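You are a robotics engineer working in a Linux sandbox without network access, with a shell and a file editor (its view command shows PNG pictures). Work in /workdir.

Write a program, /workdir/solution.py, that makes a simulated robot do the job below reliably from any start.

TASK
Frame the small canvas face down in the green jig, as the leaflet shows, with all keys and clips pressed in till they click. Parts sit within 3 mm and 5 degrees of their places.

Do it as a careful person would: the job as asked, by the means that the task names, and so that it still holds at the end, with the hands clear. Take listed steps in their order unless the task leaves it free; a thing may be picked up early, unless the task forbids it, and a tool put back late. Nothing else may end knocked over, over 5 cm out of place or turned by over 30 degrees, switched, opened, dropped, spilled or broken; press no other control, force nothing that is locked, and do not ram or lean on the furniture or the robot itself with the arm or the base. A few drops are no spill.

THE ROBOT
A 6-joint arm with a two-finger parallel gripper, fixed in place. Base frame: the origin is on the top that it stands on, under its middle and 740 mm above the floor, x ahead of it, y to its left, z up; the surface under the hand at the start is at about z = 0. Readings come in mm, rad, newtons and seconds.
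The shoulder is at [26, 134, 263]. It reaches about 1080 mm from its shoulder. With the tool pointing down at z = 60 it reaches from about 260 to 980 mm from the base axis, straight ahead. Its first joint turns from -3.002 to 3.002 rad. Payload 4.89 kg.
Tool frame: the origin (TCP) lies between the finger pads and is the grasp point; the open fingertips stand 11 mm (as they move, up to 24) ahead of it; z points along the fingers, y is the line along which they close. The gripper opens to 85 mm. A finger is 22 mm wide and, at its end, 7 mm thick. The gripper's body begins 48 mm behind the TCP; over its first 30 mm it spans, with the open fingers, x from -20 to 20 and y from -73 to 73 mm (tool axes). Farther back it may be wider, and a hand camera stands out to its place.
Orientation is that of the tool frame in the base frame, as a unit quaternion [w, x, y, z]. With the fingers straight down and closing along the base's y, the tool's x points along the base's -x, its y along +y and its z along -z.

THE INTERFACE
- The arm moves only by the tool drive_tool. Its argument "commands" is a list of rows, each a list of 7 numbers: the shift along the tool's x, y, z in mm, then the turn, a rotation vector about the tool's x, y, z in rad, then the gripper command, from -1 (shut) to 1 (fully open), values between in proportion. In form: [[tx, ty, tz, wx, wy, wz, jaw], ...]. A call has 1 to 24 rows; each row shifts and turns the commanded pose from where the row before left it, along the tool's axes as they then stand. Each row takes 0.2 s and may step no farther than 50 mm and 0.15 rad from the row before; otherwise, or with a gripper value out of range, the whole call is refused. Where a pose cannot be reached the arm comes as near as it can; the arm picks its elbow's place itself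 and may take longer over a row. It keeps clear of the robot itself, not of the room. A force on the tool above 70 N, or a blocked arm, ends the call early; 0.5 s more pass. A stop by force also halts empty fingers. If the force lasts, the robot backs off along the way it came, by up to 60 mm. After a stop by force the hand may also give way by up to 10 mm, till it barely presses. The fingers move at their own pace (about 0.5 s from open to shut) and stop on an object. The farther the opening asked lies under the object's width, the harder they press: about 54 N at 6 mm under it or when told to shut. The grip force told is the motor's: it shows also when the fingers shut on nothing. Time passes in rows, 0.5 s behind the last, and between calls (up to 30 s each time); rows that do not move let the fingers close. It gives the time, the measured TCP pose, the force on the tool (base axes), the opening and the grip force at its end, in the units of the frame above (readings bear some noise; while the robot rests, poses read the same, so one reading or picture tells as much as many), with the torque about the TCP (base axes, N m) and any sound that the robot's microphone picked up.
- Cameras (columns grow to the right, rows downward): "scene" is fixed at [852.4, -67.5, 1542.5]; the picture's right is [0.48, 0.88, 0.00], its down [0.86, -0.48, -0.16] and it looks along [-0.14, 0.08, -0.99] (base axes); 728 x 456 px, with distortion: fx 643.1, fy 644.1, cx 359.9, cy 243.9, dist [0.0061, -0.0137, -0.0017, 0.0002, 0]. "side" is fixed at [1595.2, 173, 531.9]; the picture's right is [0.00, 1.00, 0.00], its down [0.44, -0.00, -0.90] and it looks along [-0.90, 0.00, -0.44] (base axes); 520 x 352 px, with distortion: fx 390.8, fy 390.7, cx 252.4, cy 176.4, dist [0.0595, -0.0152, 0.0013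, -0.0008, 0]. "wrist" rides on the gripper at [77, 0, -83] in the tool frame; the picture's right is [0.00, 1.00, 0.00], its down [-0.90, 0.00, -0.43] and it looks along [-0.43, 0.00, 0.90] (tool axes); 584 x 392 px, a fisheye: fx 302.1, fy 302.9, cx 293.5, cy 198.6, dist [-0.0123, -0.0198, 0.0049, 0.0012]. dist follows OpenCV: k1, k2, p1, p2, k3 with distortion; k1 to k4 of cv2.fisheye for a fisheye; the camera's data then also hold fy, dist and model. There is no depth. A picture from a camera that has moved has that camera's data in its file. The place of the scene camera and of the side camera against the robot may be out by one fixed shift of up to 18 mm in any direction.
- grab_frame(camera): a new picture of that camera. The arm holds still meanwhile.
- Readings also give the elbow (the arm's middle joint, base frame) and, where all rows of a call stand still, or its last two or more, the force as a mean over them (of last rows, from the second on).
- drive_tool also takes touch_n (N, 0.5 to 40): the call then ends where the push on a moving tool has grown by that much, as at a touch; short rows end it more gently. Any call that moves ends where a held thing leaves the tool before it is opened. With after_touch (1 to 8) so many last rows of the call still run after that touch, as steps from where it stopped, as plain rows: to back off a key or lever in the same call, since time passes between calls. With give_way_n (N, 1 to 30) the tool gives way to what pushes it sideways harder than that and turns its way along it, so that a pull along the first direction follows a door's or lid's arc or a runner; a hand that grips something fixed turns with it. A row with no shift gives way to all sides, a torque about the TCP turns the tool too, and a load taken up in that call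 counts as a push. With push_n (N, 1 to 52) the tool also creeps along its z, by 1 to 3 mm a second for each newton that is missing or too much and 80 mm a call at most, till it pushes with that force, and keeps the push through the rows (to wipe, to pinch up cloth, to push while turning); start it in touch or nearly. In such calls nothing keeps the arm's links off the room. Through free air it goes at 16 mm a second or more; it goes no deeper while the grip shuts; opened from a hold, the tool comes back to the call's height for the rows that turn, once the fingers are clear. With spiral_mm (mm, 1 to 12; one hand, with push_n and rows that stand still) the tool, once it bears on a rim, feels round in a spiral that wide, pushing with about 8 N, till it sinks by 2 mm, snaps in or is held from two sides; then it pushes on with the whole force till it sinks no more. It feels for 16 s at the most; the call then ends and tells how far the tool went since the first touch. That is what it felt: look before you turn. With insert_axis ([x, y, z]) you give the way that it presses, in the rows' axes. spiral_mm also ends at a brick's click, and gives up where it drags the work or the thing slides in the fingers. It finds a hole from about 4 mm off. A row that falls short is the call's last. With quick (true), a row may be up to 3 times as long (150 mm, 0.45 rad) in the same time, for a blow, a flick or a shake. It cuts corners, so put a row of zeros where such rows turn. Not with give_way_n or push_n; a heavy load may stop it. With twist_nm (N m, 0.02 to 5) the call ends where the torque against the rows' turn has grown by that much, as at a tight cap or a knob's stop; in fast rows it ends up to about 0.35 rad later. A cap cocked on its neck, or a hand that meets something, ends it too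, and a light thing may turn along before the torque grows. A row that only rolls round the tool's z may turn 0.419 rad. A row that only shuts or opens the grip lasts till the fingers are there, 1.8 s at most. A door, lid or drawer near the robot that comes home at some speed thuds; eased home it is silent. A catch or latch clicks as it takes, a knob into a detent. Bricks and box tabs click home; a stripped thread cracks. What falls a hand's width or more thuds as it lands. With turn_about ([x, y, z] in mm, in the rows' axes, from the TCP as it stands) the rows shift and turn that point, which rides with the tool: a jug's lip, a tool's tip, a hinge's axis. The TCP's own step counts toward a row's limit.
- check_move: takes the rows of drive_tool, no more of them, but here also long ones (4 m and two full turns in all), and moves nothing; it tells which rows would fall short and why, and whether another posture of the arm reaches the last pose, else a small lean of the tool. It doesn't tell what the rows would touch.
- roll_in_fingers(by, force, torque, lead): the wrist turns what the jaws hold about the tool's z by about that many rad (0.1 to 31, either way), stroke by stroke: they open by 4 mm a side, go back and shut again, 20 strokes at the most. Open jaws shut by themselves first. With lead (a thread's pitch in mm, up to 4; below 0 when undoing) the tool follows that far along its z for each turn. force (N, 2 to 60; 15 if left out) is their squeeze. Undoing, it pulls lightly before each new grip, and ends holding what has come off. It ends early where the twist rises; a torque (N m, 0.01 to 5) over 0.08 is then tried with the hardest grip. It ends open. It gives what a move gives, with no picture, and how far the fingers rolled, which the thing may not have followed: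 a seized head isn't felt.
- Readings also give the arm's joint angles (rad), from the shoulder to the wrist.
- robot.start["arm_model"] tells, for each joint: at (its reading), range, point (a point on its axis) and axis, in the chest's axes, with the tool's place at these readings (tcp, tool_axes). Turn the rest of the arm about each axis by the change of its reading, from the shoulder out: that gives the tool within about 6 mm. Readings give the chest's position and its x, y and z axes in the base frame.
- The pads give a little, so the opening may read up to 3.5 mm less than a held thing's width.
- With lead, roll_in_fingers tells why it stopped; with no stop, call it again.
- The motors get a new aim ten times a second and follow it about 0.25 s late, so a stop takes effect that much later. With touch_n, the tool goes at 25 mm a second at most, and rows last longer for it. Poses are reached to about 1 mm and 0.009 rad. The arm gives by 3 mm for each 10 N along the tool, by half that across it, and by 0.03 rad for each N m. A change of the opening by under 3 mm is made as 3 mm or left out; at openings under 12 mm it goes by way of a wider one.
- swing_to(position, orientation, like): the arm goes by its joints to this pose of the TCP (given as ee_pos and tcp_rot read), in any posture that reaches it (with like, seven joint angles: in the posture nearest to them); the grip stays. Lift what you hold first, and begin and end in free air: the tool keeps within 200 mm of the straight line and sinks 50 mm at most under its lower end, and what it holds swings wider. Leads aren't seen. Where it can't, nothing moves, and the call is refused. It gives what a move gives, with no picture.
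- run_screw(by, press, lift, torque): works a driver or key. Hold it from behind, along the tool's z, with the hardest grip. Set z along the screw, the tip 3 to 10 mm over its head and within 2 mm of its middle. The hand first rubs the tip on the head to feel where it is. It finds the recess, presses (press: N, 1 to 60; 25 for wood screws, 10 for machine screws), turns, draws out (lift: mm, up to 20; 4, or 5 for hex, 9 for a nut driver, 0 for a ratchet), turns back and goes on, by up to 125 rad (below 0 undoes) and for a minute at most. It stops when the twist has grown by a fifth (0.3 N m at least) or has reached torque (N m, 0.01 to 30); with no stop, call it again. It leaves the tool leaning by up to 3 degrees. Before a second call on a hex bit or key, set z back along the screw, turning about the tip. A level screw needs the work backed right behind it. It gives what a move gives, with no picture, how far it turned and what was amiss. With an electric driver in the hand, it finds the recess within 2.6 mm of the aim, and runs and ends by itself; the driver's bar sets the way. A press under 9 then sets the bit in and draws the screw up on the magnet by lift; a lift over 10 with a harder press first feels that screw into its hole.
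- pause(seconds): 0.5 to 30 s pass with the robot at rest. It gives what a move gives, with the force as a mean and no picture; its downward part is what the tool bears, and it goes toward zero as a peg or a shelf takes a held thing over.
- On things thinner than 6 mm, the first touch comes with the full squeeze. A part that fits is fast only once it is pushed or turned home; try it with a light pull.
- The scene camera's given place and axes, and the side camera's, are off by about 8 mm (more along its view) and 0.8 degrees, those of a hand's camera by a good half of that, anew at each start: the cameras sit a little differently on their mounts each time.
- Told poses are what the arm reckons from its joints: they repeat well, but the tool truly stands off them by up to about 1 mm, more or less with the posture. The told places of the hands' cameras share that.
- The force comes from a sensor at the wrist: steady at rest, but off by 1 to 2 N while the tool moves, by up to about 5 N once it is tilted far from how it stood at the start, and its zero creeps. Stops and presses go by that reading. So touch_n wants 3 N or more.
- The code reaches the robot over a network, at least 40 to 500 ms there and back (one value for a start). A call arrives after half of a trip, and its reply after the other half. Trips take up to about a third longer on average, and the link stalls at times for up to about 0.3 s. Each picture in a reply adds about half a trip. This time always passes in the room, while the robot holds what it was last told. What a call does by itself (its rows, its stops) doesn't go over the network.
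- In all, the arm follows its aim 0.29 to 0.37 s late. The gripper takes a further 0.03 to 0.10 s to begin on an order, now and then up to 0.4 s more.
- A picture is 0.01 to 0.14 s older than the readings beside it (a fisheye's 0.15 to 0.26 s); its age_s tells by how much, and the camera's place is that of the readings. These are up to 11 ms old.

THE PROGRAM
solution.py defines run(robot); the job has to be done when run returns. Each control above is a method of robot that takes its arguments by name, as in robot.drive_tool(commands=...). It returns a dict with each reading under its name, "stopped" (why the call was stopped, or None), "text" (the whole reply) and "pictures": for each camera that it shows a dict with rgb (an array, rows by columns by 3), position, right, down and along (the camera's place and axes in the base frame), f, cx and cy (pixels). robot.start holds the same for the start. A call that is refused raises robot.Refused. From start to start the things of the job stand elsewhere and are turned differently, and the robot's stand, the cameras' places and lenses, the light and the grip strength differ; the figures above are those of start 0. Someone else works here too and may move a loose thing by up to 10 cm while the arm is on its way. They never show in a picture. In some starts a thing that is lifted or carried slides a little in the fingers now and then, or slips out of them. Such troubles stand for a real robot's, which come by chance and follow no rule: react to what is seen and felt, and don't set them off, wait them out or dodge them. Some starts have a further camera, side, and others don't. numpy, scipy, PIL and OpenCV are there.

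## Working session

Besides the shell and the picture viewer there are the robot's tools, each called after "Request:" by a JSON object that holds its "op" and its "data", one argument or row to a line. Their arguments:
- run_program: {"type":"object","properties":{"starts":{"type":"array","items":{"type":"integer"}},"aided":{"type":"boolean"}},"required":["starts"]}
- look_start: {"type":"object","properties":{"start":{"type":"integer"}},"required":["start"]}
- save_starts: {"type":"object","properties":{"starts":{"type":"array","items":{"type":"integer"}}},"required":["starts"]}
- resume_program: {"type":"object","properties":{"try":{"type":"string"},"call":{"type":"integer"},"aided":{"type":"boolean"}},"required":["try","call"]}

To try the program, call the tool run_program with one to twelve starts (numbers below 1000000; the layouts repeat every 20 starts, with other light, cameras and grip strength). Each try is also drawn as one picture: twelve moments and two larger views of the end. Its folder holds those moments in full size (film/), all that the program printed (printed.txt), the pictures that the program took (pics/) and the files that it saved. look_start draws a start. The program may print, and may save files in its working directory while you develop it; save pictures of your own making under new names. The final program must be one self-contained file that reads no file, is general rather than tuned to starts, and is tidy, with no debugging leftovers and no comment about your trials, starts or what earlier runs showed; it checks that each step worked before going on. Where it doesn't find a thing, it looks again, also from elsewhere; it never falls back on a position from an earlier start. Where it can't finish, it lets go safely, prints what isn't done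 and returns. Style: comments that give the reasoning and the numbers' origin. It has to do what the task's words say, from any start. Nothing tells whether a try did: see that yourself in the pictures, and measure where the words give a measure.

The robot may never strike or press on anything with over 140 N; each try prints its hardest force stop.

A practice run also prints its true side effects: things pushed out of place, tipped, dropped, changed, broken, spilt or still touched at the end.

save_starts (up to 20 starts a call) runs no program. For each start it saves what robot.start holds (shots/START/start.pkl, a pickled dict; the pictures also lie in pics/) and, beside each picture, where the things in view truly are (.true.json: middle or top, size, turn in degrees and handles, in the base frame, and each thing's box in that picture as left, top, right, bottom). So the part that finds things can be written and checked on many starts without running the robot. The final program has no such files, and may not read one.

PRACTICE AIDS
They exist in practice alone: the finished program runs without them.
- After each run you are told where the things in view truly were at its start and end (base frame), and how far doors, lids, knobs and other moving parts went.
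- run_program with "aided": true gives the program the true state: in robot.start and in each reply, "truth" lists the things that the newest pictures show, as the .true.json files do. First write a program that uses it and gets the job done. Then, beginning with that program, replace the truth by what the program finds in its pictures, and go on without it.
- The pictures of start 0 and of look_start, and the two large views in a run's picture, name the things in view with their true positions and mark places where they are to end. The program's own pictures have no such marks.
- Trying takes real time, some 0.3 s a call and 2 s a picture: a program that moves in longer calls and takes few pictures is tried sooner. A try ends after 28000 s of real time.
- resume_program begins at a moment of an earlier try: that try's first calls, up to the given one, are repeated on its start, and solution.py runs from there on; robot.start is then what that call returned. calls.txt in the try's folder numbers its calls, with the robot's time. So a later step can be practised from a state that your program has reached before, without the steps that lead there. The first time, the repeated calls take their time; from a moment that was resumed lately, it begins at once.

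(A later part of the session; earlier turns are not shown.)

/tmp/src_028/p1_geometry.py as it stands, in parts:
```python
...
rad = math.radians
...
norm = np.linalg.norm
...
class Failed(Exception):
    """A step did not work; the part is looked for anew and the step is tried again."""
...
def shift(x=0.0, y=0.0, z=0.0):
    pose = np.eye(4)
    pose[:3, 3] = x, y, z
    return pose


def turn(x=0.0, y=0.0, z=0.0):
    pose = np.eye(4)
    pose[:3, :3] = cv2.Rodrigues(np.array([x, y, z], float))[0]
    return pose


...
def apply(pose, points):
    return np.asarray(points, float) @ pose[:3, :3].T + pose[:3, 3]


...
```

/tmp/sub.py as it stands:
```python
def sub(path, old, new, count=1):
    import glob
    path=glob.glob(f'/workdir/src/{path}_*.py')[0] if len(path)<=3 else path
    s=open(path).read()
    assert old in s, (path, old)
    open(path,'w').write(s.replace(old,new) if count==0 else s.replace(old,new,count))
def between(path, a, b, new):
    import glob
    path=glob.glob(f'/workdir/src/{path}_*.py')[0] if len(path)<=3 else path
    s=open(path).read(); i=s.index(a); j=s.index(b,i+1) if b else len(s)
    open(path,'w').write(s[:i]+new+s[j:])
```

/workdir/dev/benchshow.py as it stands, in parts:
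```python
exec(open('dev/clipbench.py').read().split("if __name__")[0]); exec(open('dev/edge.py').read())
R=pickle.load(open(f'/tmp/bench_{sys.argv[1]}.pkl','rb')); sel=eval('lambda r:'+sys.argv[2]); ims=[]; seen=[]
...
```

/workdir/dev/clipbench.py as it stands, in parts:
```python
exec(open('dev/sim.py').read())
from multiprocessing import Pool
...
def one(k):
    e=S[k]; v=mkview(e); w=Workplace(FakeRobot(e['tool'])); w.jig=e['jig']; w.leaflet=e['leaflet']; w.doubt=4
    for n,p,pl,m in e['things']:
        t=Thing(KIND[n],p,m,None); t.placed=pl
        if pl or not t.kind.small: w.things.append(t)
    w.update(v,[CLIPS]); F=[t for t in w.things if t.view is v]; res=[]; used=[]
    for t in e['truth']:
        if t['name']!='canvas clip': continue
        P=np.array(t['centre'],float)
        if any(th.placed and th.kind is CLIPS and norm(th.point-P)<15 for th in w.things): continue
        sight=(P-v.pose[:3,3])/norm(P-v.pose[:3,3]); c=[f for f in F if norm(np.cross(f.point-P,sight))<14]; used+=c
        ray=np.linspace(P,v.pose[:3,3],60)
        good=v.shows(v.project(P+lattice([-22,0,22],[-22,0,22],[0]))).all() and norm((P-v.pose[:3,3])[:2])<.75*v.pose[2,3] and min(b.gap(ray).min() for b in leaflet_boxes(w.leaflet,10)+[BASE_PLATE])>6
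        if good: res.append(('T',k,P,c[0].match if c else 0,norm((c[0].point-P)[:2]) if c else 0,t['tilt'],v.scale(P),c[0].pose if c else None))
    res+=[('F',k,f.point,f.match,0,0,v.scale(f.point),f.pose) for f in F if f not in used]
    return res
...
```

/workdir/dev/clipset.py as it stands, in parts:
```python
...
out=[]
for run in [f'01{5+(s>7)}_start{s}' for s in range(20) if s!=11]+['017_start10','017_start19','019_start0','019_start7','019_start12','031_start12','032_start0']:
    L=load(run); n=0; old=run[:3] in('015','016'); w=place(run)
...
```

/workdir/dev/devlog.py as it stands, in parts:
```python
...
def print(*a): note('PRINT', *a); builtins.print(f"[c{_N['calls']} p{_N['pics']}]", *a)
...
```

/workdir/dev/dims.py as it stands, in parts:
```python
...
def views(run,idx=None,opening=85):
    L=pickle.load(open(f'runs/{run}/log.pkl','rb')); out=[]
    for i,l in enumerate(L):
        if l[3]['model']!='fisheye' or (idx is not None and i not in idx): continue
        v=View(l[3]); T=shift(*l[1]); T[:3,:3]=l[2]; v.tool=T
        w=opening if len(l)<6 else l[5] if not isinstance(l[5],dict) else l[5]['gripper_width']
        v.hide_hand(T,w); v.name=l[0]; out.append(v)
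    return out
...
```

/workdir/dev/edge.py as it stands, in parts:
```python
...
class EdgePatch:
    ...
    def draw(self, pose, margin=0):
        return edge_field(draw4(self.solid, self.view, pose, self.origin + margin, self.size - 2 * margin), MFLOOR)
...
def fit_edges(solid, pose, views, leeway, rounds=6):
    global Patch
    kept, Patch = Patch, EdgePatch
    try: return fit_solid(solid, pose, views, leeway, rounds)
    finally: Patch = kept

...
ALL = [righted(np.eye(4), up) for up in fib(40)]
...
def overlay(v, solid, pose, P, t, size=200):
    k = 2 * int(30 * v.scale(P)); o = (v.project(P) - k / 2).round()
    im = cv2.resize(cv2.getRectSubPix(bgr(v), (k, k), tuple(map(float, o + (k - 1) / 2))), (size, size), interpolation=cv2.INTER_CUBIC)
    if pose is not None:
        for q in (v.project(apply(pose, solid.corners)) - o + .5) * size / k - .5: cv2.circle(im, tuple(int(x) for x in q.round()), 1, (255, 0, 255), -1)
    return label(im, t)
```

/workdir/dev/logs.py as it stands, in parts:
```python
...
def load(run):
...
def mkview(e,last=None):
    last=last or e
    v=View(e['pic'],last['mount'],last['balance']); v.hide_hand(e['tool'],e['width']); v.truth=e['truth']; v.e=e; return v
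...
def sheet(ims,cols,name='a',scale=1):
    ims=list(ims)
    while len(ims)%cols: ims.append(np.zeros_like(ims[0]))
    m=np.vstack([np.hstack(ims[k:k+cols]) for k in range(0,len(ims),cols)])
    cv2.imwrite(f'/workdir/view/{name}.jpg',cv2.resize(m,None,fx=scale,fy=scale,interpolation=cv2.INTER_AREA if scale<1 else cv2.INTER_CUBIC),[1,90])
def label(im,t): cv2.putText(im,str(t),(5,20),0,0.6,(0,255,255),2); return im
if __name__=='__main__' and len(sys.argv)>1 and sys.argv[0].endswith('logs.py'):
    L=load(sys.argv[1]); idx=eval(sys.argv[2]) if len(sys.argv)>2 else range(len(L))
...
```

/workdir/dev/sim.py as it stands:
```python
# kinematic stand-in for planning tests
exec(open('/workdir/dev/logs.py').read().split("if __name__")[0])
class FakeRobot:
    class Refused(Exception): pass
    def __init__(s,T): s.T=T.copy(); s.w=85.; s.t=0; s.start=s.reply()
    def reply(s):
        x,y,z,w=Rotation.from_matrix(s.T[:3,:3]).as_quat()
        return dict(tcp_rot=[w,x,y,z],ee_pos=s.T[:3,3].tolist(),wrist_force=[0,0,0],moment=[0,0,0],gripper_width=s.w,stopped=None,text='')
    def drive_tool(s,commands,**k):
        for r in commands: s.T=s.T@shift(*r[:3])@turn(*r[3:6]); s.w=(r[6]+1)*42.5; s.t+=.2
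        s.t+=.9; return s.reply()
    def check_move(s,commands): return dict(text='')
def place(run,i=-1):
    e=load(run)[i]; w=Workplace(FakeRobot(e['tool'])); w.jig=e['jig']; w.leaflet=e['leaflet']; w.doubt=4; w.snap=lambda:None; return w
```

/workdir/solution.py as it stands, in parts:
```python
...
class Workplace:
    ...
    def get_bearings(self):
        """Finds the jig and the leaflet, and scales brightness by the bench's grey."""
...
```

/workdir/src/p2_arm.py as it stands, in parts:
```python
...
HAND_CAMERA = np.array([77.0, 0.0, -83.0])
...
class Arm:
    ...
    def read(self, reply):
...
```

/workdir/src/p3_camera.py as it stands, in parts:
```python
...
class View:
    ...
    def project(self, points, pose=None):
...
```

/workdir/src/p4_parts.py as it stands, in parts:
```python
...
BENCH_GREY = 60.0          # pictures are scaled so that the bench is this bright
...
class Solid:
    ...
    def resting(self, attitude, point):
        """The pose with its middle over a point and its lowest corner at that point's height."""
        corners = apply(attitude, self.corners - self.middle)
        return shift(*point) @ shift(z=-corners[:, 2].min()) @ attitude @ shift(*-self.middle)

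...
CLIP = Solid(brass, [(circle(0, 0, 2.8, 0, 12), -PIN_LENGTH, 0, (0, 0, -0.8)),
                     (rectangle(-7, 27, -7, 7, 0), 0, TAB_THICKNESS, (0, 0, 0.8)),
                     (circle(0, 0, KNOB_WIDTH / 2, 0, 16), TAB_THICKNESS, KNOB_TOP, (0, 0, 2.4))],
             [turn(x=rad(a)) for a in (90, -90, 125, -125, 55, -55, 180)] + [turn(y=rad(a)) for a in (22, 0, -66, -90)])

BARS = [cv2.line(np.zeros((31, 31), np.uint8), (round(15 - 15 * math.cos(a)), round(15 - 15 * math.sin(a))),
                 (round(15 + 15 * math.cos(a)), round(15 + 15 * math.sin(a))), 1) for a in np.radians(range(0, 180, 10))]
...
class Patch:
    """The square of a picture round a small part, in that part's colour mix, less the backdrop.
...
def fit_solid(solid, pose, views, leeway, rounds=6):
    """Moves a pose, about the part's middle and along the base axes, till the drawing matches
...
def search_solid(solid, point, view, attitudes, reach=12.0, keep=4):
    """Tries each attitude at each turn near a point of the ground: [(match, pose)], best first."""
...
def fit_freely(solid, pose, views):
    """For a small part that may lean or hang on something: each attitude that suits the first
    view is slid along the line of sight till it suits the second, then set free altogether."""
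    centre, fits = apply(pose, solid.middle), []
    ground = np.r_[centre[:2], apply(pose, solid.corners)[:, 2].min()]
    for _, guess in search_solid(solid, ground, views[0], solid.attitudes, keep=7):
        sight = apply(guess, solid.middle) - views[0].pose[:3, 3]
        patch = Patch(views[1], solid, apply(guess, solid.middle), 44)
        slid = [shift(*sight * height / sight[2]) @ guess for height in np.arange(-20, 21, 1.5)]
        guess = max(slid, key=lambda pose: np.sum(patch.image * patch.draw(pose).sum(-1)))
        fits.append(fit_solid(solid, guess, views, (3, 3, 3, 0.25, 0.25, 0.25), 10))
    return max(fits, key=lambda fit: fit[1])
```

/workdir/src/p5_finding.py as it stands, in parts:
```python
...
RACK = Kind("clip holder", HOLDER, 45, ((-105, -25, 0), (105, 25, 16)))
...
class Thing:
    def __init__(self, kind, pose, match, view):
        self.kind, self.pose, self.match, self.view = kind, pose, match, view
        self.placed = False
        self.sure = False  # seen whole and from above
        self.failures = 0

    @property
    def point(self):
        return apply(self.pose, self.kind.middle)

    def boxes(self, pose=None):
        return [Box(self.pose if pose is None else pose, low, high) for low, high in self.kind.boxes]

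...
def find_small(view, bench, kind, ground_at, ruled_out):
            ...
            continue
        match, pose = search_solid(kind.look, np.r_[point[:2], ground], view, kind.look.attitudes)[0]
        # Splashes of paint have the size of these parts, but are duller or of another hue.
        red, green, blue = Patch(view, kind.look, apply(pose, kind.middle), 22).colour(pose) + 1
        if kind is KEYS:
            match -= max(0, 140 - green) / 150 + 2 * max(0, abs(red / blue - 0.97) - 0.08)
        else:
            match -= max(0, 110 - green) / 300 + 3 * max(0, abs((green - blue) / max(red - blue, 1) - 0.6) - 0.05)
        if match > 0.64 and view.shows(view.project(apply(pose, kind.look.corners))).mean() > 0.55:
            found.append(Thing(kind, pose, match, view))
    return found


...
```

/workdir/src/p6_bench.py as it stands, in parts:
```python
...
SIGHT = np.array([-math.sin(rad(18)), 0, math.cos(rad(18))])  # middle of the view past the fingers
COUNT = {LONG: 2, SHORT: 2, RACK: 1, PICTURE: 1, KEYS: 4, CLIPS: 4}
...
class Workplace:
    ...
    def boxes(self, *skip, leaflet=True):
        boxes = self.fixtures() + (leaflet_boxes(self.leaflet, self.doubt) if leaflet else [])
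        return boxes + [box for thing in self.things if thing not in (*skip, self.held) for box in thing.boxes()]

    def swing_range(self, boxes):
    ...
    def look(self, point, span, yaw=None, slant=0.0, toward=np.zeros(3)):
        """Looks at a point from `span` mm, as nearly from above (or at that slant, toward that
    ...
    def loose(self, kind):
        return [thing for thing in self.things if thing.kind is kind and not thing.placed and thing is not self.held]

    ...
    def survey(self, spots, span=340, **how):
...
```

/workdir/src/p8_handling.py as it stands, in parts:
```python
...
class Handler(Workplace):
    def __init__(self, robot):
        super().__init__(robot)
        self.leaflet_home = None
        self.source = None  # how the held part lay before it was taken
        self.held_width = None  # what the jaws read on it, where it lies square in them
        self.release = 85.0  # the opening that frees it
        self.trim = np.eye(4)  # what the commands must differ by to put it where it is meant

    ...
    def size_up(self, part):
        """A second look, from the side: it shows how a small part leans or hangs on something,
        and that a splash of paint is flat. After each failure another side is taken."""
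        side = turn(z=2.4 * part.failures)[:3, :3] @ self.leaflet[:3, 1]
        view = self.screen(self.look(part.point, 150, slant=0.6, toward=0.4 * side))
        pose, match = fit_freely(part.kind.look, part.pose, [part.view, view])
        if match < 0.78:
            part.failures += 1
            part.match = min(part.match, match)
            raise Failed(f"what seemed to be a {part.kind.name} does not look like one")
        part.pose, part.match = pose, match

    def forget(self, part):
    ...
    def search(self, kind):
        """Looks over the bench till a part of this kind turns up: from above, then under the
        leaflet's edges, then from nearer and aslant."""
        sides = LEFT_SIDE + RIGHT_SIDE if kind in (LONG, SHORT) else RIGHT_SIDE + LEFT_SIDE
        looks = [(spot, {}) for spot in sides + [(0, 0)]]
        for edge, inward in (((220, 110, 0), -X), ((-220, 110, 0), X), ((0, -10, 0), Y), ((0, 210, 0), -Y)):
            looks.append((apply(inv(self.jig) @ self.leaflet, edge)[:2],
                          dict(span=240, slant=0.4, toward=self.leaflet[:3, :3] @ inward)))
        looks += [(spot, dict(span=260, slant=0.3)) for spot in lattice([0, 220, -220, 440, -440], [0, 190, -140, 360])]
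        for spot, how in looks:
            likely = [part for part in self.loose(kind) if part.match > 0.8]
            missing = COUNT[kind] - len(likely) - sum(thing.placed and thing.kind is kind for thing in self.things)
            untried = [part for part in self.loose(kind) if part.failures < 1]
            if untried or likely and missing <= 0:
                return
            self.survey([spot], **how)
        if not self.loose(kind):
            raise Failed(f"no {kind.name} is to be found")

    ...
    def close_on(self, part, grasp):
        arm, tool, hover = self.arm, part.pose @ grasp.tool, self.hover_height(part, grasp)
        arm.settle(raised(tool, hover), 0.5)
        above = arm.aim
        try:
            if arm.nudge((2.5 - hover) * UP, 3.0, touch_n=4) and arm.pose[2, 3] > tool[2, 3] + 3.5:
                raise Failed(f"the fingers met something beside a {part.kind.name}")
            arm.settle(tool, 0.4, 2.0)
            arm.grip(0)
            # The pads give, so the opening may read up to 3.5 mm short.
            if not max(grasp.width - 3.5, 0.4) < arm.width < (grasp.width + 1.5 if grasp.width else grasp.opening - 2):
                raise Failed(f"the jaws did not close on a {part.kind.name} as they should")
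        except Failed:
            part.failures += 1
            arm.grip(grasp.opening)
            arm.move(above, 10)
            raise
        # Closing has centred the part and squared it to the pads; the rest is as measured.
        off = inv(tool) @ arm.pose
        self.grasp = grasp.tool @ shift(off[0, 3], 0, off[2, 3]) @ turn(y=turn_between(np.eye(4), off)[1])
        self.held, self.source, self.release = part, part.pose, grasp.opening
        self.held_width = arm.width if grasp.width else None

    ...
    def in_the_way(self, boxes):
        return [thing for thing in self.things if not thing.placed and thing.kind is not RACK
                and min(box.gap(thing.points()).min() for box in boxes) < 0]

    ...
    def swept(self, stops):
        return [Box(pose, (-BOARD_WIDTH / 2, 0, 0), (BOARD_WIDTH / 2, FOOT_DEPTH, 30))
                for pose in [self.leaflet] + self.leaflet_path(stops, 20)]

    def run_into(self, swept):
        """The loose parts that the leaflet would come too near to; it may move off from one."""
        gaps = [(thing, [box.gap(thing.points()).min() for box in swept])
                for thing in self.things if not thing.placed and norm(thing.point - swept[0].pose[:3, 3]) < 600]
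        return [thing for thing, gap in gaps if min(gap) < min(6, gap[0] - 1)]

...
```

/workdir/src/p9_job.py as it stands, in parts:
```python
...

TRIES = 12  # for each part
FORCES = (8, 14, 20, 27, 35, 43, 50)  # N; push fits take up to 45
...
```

View /workdir/view/a.jpg

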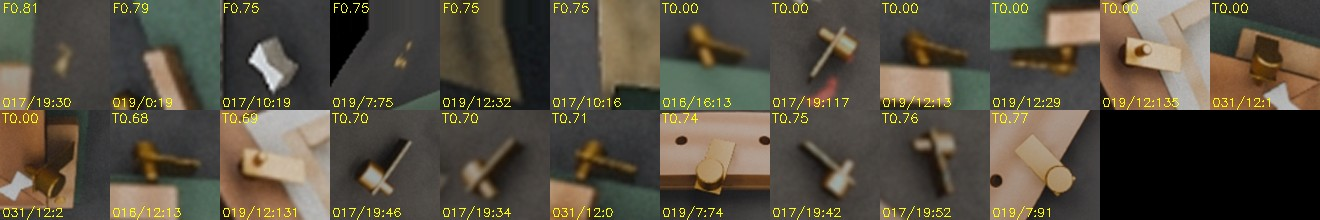

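```bash
cd /workdir; export OMP_NUM_THREADS=1 OPENBLAS_NUM_THREADS=1; cat > /tmp/c4.py <<'E'
exec(open('dev/sim.py').read()); exec(open('dev/edge.py').read())
from multiprocessing import Pool
CASES=[('019_start7',73,74,(173,744,17)),('019_start7',87,74,(173,744,17)),('019_start12',112,113,(288,276,47)),('031_start12',1,2,None),('031_start12',1,3,None),('031_start12',4,5,None),('031_start12',5,6,None),('032_start0',1,2,None),('032_start0',1,3,None),('032_start0',5,6,None),('032_start0',5,7,None),('032_start0',9,10,None)]
for run in ('019_start12','019_start7','017_start10','017_start19','019_start0'):
    L=load(run)
    for i,e in enumerate(L):
        if e['by'].startswith('look<size_up'):
            P=apply(e['tool'],HAND_CAMERA+150*SIGHT); t=min(e['truth'],key=lambda t:norm(t['centre']-P))
            if t['name']=='canvas clip' and norm(t['centre']-P)<25 and sum(c[0]==run and c[3] is not None and norm(np.subtract(c[3],P))<25 for c in CASES)<2: CASES.append((run,i-1,i,t['centre']))
def thick(solid,pose,views,keep=10,edges=False):
    centre=apply(pose,solid.middle); fits=[]
    ground=np.r_[centre[:2],apply(pose,solid.corners)[:,2].min()]
    for _,guess in search_solid(solid,ground,views[0],solid.attitudes+ALL,keep=keep):
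        sight=apply(guess,solid.middle)-views[0].pose[:3,3]
        patch=Patch(views[1],solid,apply(guess,solid.middle),44)
        slid=[shift(*sight*height/sight[2])@guess for height in np.arange(-20,21,1.5)]
        guess=max(slid,key=lambda pose:np.sum(patch.image*patch.draw(pose).sum(-1)))
        p,m=fit_solid(solid,guess,views,(3,3,3,.25,.25,.25),10)
        if edges:
            p,me=fit_edges(solid,p,views,(2,2,2,.2,.2,.2),8); m=fit_solid(solid,p,views,(.1,0,0,0,0,0),1)[1]; fits.append((p,m+me,m,me))
        else: fits.append((p,m))
    return max(fits,key=lambda f:f[1])
def one(c):
    run,i,j,P=c; L=load(run); a,b=mkview(L[i]),mkview(L[j])
    if P is None: P=min((t['centre'] for t in a.truth if t['name']=='canvas clip'),key=lambda p:norm(a.project(np.array(p))-a.project(apply(a.e['tool'],HAND_CAMERA+160*SIGHT))))
    P=np.array(P,float); tr=min(a.truth,key=lambda t:norm(t['centre']-P)); s=f"{c[:3]} tilt {tr['tilt']}"; start=CLIP.resting(CLIP.attitudes[0],P+[3,-2,-10]); ims=[]
    for f in (lambda:fit_freely(CLIP,start,[a,b]),lambda:thick(CLIP,start,[a,b]),lambda:thick(CLIP,start,[a,b],edges=True)):
        t0=time.time(); pose,*m=f(); s+=f" | {np.round(m,2)} d{norm(apply(pose,CLIP.middle)-P):.1f} {math.degrees(math.acos(pose[2,2])):.0f} {time.time()-t0:.0f}s"
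    print(s,flush=True)
    return [overlay(v,CLIP,pose,P,'',130) for v in (a,b)]
if __name__=='__main__':
    cv2.setNumThreads(1)
    with Pool(2) as p: sheet(sum(p.map(one,CASES),[]),10)
E
python /tmp/c4.py
```

```text
('019_start12', 112, 113) tilt 180 | [0.89] d1.3 175 2s | [0.89] d1.3 175 3s | [1.3  0.88 0.42] d1.0 176 5s
('019_start7', 73, 74) tilt 5 | [0.85] d0.9 5 2s | [0.85] d0.9 5 4s | [1.3  0.84 0.46] d0.6 5 6s
('031_start12', 1, 2) tilt 50 | [0.49] d20.8 66 2s | [0.49] d20.8 66 4s | [0.5  0.42 0.08] d3.2 111 6s
('019_start7', 87, 74) tilt 5 | [0.82] d0.7 5 3s | [0.82] d0.7 5 4s | [1.24 0.8  0.44] d0.5 5 7s
('031_start12', 1, 3) tilt 50 | [0.52] d15.3 87 2s | [0.58] d5.4 116 4s | [0.61 0.53 0.09] d5.3 117 5s
('031_start12', 5, 6) tilt 51 | [0.77] d1.2 51 3s | [0.77] d1.2 53 4s | [1.07 0.76 0.3 ] d1.0 52 6s
('031_start12', 4, 5) tilt 51 | [0.49] d11.5 64 2s | [0.76] d2.3 58 3s | [1.02 0.69 0.33] d1.0 52 6s
('032_start0', 1, 2) tilt 91 | [0.93] d1.1 95 2s | [0.93] d1.1 94 3s | [1.25 0.9  0.35] d0.6 89 6s
('032_start0', 1, 3) tilt 91 | [0.93] d0.6 89 2s | [0.93] d0.6 89 3s | [1.2  0.92 0.28] d0.3 89 5s
('032_start0', 5, 7) tilt 180 | [0.94] d0.6 176 2s | [0.94] d0.6 176 3s | [1.63 0.93 0.7 ] d0.6 179 5s
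('032_start0', 5, 6) tilt 180 | [0.97] d0.6 178 2s | [0.97] d0.6 178 3s | [1.63 0.96 0.66] d0.5 179 5s
('032_start0', 9, 10) tilt 90 | [0.95] d0.7 90 2s | [0.95] d0.7 90 4s | [1.37 0.94 0.43] d0.6 91 7s
('019_start12', 101, 102) tilt 123 | [0.86] d0.8 117 2s | [0.86] d0.8 117 4s | [1.12 0.75 0.37] d1.4 123 6s
('019_start12', 112, 113) tilt 180 | [0.89] d1.3 175 2s | [0.89] d1.3 175 3s | [1.3  0.88 0.42] d1.0 176 4s
```

View /workdir/view/a.jpg

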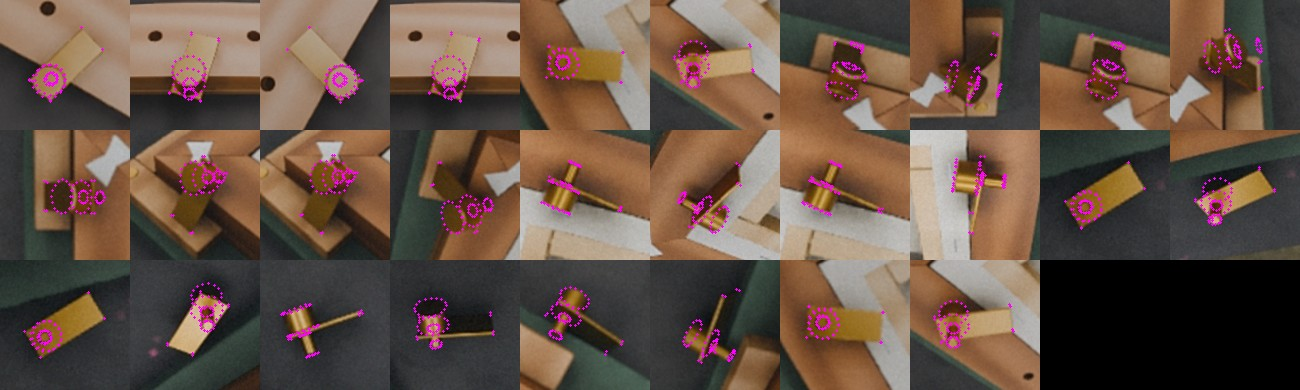

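```bash
cd /workdir; export OMP_NUM_THREADS=1 OPENBLAS_NUM_THREADS=1; cat > /tmp/c5.py <<'E'
exec(open('/tmp/c4.py').read().split("def one(c)")[0])
def var(p,a=.83):
  def f(rgb):
    red, green, blue = np.moveaxis(cv2.GaussianBlur(rgb, (0, 0), 0.8), -1, 0)
    yellow = rgb @ np.float32((0.3, 0.7, -0.85))
    hue = 3 * (green - blue - a * (red - green))
    pale = np.uint8((red > 1.3 * BENCH_GREY) & (hue < 0.45 * yellow))
    pale = cv2.dilate(cv2.morphologyEx(pale, cv2.MORPH_OPEN, np.ones((9, 9))), np.ones((41, 41)))
    return np.where(pale, np.maximum(np.minimum(yellow, hue)*(140/(green+20))**p, 0.15 * BENCH_GREY), yellow)
  return f
def one(c):
    run,i,j,P=c; L=load(run); a,b=mkview(L[i]),mkview(L[j])
    if P is None: P=min((t['centre'] for t in a.truth if t['name']=='canvas clip'),key=lambda p:norm(a.project(np.array(p))-a.project(apply(a.e['tool'],HAND_CAMERA+160*SIGHT))))
    P=np.array(P,float); tr=min(a.truth,key=lambda t:norm(t['centre']-P)); s=f"{c[:3]} tilt {tr['tilt']}"; start=CLIP.resting(CLIP.attitudes[0],P+[3,-2,-10]); ims=[]
    for f in (var(0),var(.5),var(.5,.95),var(.8,.95)):
        CLIP.mix=f; pose,m=thick(CLIP,start,[a,b]); s+=f" | {m:.2f} d{norm(apply(pose,CLIP.middle)-P):.1f} {math.degrees(math.acos(pose[2,2])):.0f}"
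    print(s,flush=True)
cv2.setNumThreads(1)
with Pool(2) as p: p.map(one,CASES[:8]+CASES[-2:-1])
E
python /tmp/c5.py
```

```text
('019_start12', 112, 113) tilt 180 | 0.89 d1.3 175 | 0.85 d1.3 175 | 0.81 d1.6 176 | 0.79 d1.0 14
('019_start7', 73, 74) tilt 5 | 0.85 d0.9 5 | 0.80 d0.6 5 | 0.74 d0.9 5 | 0.70 d0.7 4
('031_start12', 1, 2) tilt 50 | 0.49 d21.1 66 | 0.62 d4.5 82 | 0.46 d3.8 109 | 0.50 d2.6 104
('019_start7', 87, 74) tilt 5 | 0.82 d0.3 4 | 0.75 d0.4 3 | 0.67 d0.9 3 | 0.63 d0.6 3
('031_start12', 1, 3) tilt 50 | 0.58 d5.5 116 | 0.65 d5.0 81 | 0.55 d5.6 117 | 0.56 d5.5 117
('031_start12', 5, 6) tilt 51 | 0.77 d1.2 53 | 0.82 d1.2 52 | 0.75 d1.3 53 | 0.77 d1.3 52
('032_start0', 1, 2) tilt 91 | 0.93 d1.0 94 | 0.92 d0.9 94 | 0.90 d1.2 95 | 0.88 d1.3 95
('031_start12', 4, 5) tilt 51 | 0.76 d2.4 58 | 0.80 d2.2 57 | 0.77 d1.9 57 | 0.78 d2.0 57
('019_start12', 101, 102) tilt 123 | 0.86 d0.7 116 | 0.84 d0.9 116 | 0.84 d0.9 116 | 0.82 d1.0 117
```

```bash
cd /workdir; export OMP_NUM_THREADS=1 OPENBLAS_NUM_THREADS=1; cat > /tmp/e14.py <<'E'
exec(open('/tmp/sub.py').read())
sub('p4','''BARS = [''','''# Attitudes that tip any way, about 30 degrees apart, for a part that leans on something.
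TIPPED = [turn(x=rad(x)) @ turn(y=rad(y)) for y in (-60, -30, 0, 30, 60) for x in range(0, 360, 30 if abs(y) < 60 else 60)]
BARS = [''')
sub('p4','search_solid(solid, ground, views[0], solid.attitudes, keep=7)','search_solid(solid, ground, views[0], solid.attitudes + TIPPED, keep=12)')
sub('p5','''        self.failures = 0

''','''        self.failures = 0
        self.doubts = 0  # how often a look from two sides has not borne it out

    @property
    def credible(self):
        return self.match > 0.64 and self.doubts < 2

''')
sub('p5','if match > 0.64 and view.shows','if match > 0.52 and view.shows')
sub('p6','''        return boxes + [box for thing in self.things if thing not in (*skip, self.held) for box in thing.boxes()]
''','''        return boxes + [box for thing in self.things if thing.credible and thing not in (*skip, self.held)
                        for box in thing.boxes()]
''')
sub('p8','''        if match < 0.78:
            part.failures += 1
            part.match = min(part.match, match)
            raise Failed(f"what seemed to be a {part.kind.name} does not look like one")
        part.pose, part.match = pose, match
''','''        # A part in the shade matches badly; once nothing better turns up, the jaws may try it.
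        if match < 0.78 - 0.05 * part.doubts:
            part.failures, part.doubts, part.match = part.failures + 1, part.doubts + 1, min(part.match, match)
            raise Failed(f"what seemed to be a {part.kind.name} does not look like one")
        part.pose, part.match, part.doubts = pose, max(match, 0.7), 0
''')
sub('p8','''        for spot, how in looks:
            likely = [part for part in self.loose(kind) if part.match > 0.8]
            missing = COUNT[kind] - len(likely) - sum(thing.placed and thing.kind is kind for thing in self.things)
            untried = [part for part in self.loose(kind) if part.failures < 1]
            if untried or likely and missing <= 0:
                return
            self.survey([spot], **how)
''','''        for _ in looks:
            # The longer the search has lasted, the less is asked of what is worth a closer look.
            least, most = np.interp(self.searched, [0, 8, 12, len(looks)], [0.75, 0.62, 0.6, 0.5]), 1 + self.searched // 8
            likely = [part for part in self.loose(kind) if part.match > 0.8 and not part.doubts]
            missing = COUNT[kind] - len(likely) - sum(thing.placed and thing.kind is kind for thing in self.things)
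            if likely and missing <= 0 or any(part.match > least and part.failures < most for part in self.loose(kind)):
                return
            spot, how = looks[self.searched % len(looks)]
            self.searched += 1
            self.survey([spot], **how)
''')
sub('p8','''        self.source = None''','''        self.searched = 0  # looks spent on the part that is wanted now
        self.source = None''')
sub('p8','''        return [thing for thing in self.things if not thing.placed and thing.kind is not RACK
''','''        return [thing for thing in self.things if thing.credible and not thing.placed and thing.kind is not RACK
''')
sub('p8','''                for thing in self.things if not thing.placed and norm(thing.point - swept[0].pose[:3, 3]) < 600]''','''                for thing in self.things
                if thing.credible and not thing.placed and norm(thing.point - swept[0].pose[:3, 3]) < 600]''')
sub('p8','''        self.held, self.source, self.release = part, part.pose, grasp.opening
''','''        self.held, self.source, self.release, self.searched = part, part.pose, grasp.opening, 0
''')
sub('p9','TRIES = 12 ','TRIES = 20 ')
E
python /tmp/e14.py; grep -n "match" src/p6* src/p8* src/p9* | grep -v "^src/p8.*size_up" | head -30; cat dev/build.sh
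```

```text
src/p6_bench.py:224:                    if new.sure or old is focus or new.match > old.match and not old.sure:
src/p6_bench.py:225:                        old.pose, old.match, old.sure, old.view = new.pose, new.match, new.sure, view
src/p6_bench.py:229:            for kind in sorts:  # with all of a kind accounted for, poor matches are something else
src/p6_bench.py:230:                if sum(t.kind is kind and (t.placed or t.sure and t.match > 0.88) for t in self.things) >= COUNT[kind]:
src/p6_bench.py:231:                    self.things = [t for t in self.things if t not in self.loose(kind) or t.match > 0.88 or t is focus]
src/p8_handling.py:113:        if part.kind.small and (part.match < 0.9 or part.failures >= 1):
src/p8_handling.py:121:        pose, match = fit_freely(part.kind.look, part.pose, [part.view, view])
src/p8_handling.py:122:        # A part in the shade matches badly; once nothing better turns up, the jaws may try it.
src/p8_handling.py:123:        if match < 0.78 - 0.05 * part.doubts:
src/p8_handling.py:124:            part.failures, part.doubts, part.match = part.failures + 1, part.doubts + 1, min(part.match, match)
src/p8_handling.py:126:        part.pose, part.match, part.doubts = pose, max(match, 0.7), 0
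src/p8_handling.py:148:            likely = [part for part in self.loose(kind) if part.match > 0.8 and not part.doubts]
src/p8_handling.py:150:            if likely and missing <= 0 or any(part.match > least and part.failures < most for part in self.loose(kind)):
src/p8_handling.py:167:            pose, match = fit_solid(part.kind.look, part.pose, [view], (1.5, 1.5, 0, 0, 0, 0.1), 3)
src/p8_handling.py:170:            pose, match, _ = fit_outline(part.kind.look, part.pose, [view], (1.5, 1.5, 0, 0, 0, 0.01), (3, 2, 1.5))
src/p8_handling.py:171:        if match < 0.4 or distance(pose, part.pose) > 5:
src/p9_job.py:103:            return min(part.match, 0.8) + 0.02 * part.sure - 0.1 * part.failures + (0.03 * (1 + plan.worth) if plan else 0)
#!/bin/bash
cd /workdir; if [ "$1" = final ]; then cat src/p*.py > solution.py; else cat src/p*.py dev/devlog.py $1 > solution.py; fi; python3 -m py_compile solution.py && echo built
```

```bash
cd /workdir; export OMP_NUM_THREADS=1 OPENBLAS_NUM_THREADS=1; dev/build.sh; cp -r src /tmp/src_033; python -m pyflakes solution.py 2>/dev/null | head; python - <<'E'
exec(open('dev/sim.py').read())
L=load('019_start0'); views=[mkview(dict(e,balance=1.0,mount=np.eye(4))) for e in L if e['by'].startswith('look_round')][-3:]
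w=Workplace(FakeRobot(L[0]['tool'])); w.look_round=lambda s:views
w.get_bearings(); print(w.gain,L[-1]['balance'])
E
```

```text
built
[0.92 0.94 0.98] [0.92 0.94 0.98]
```

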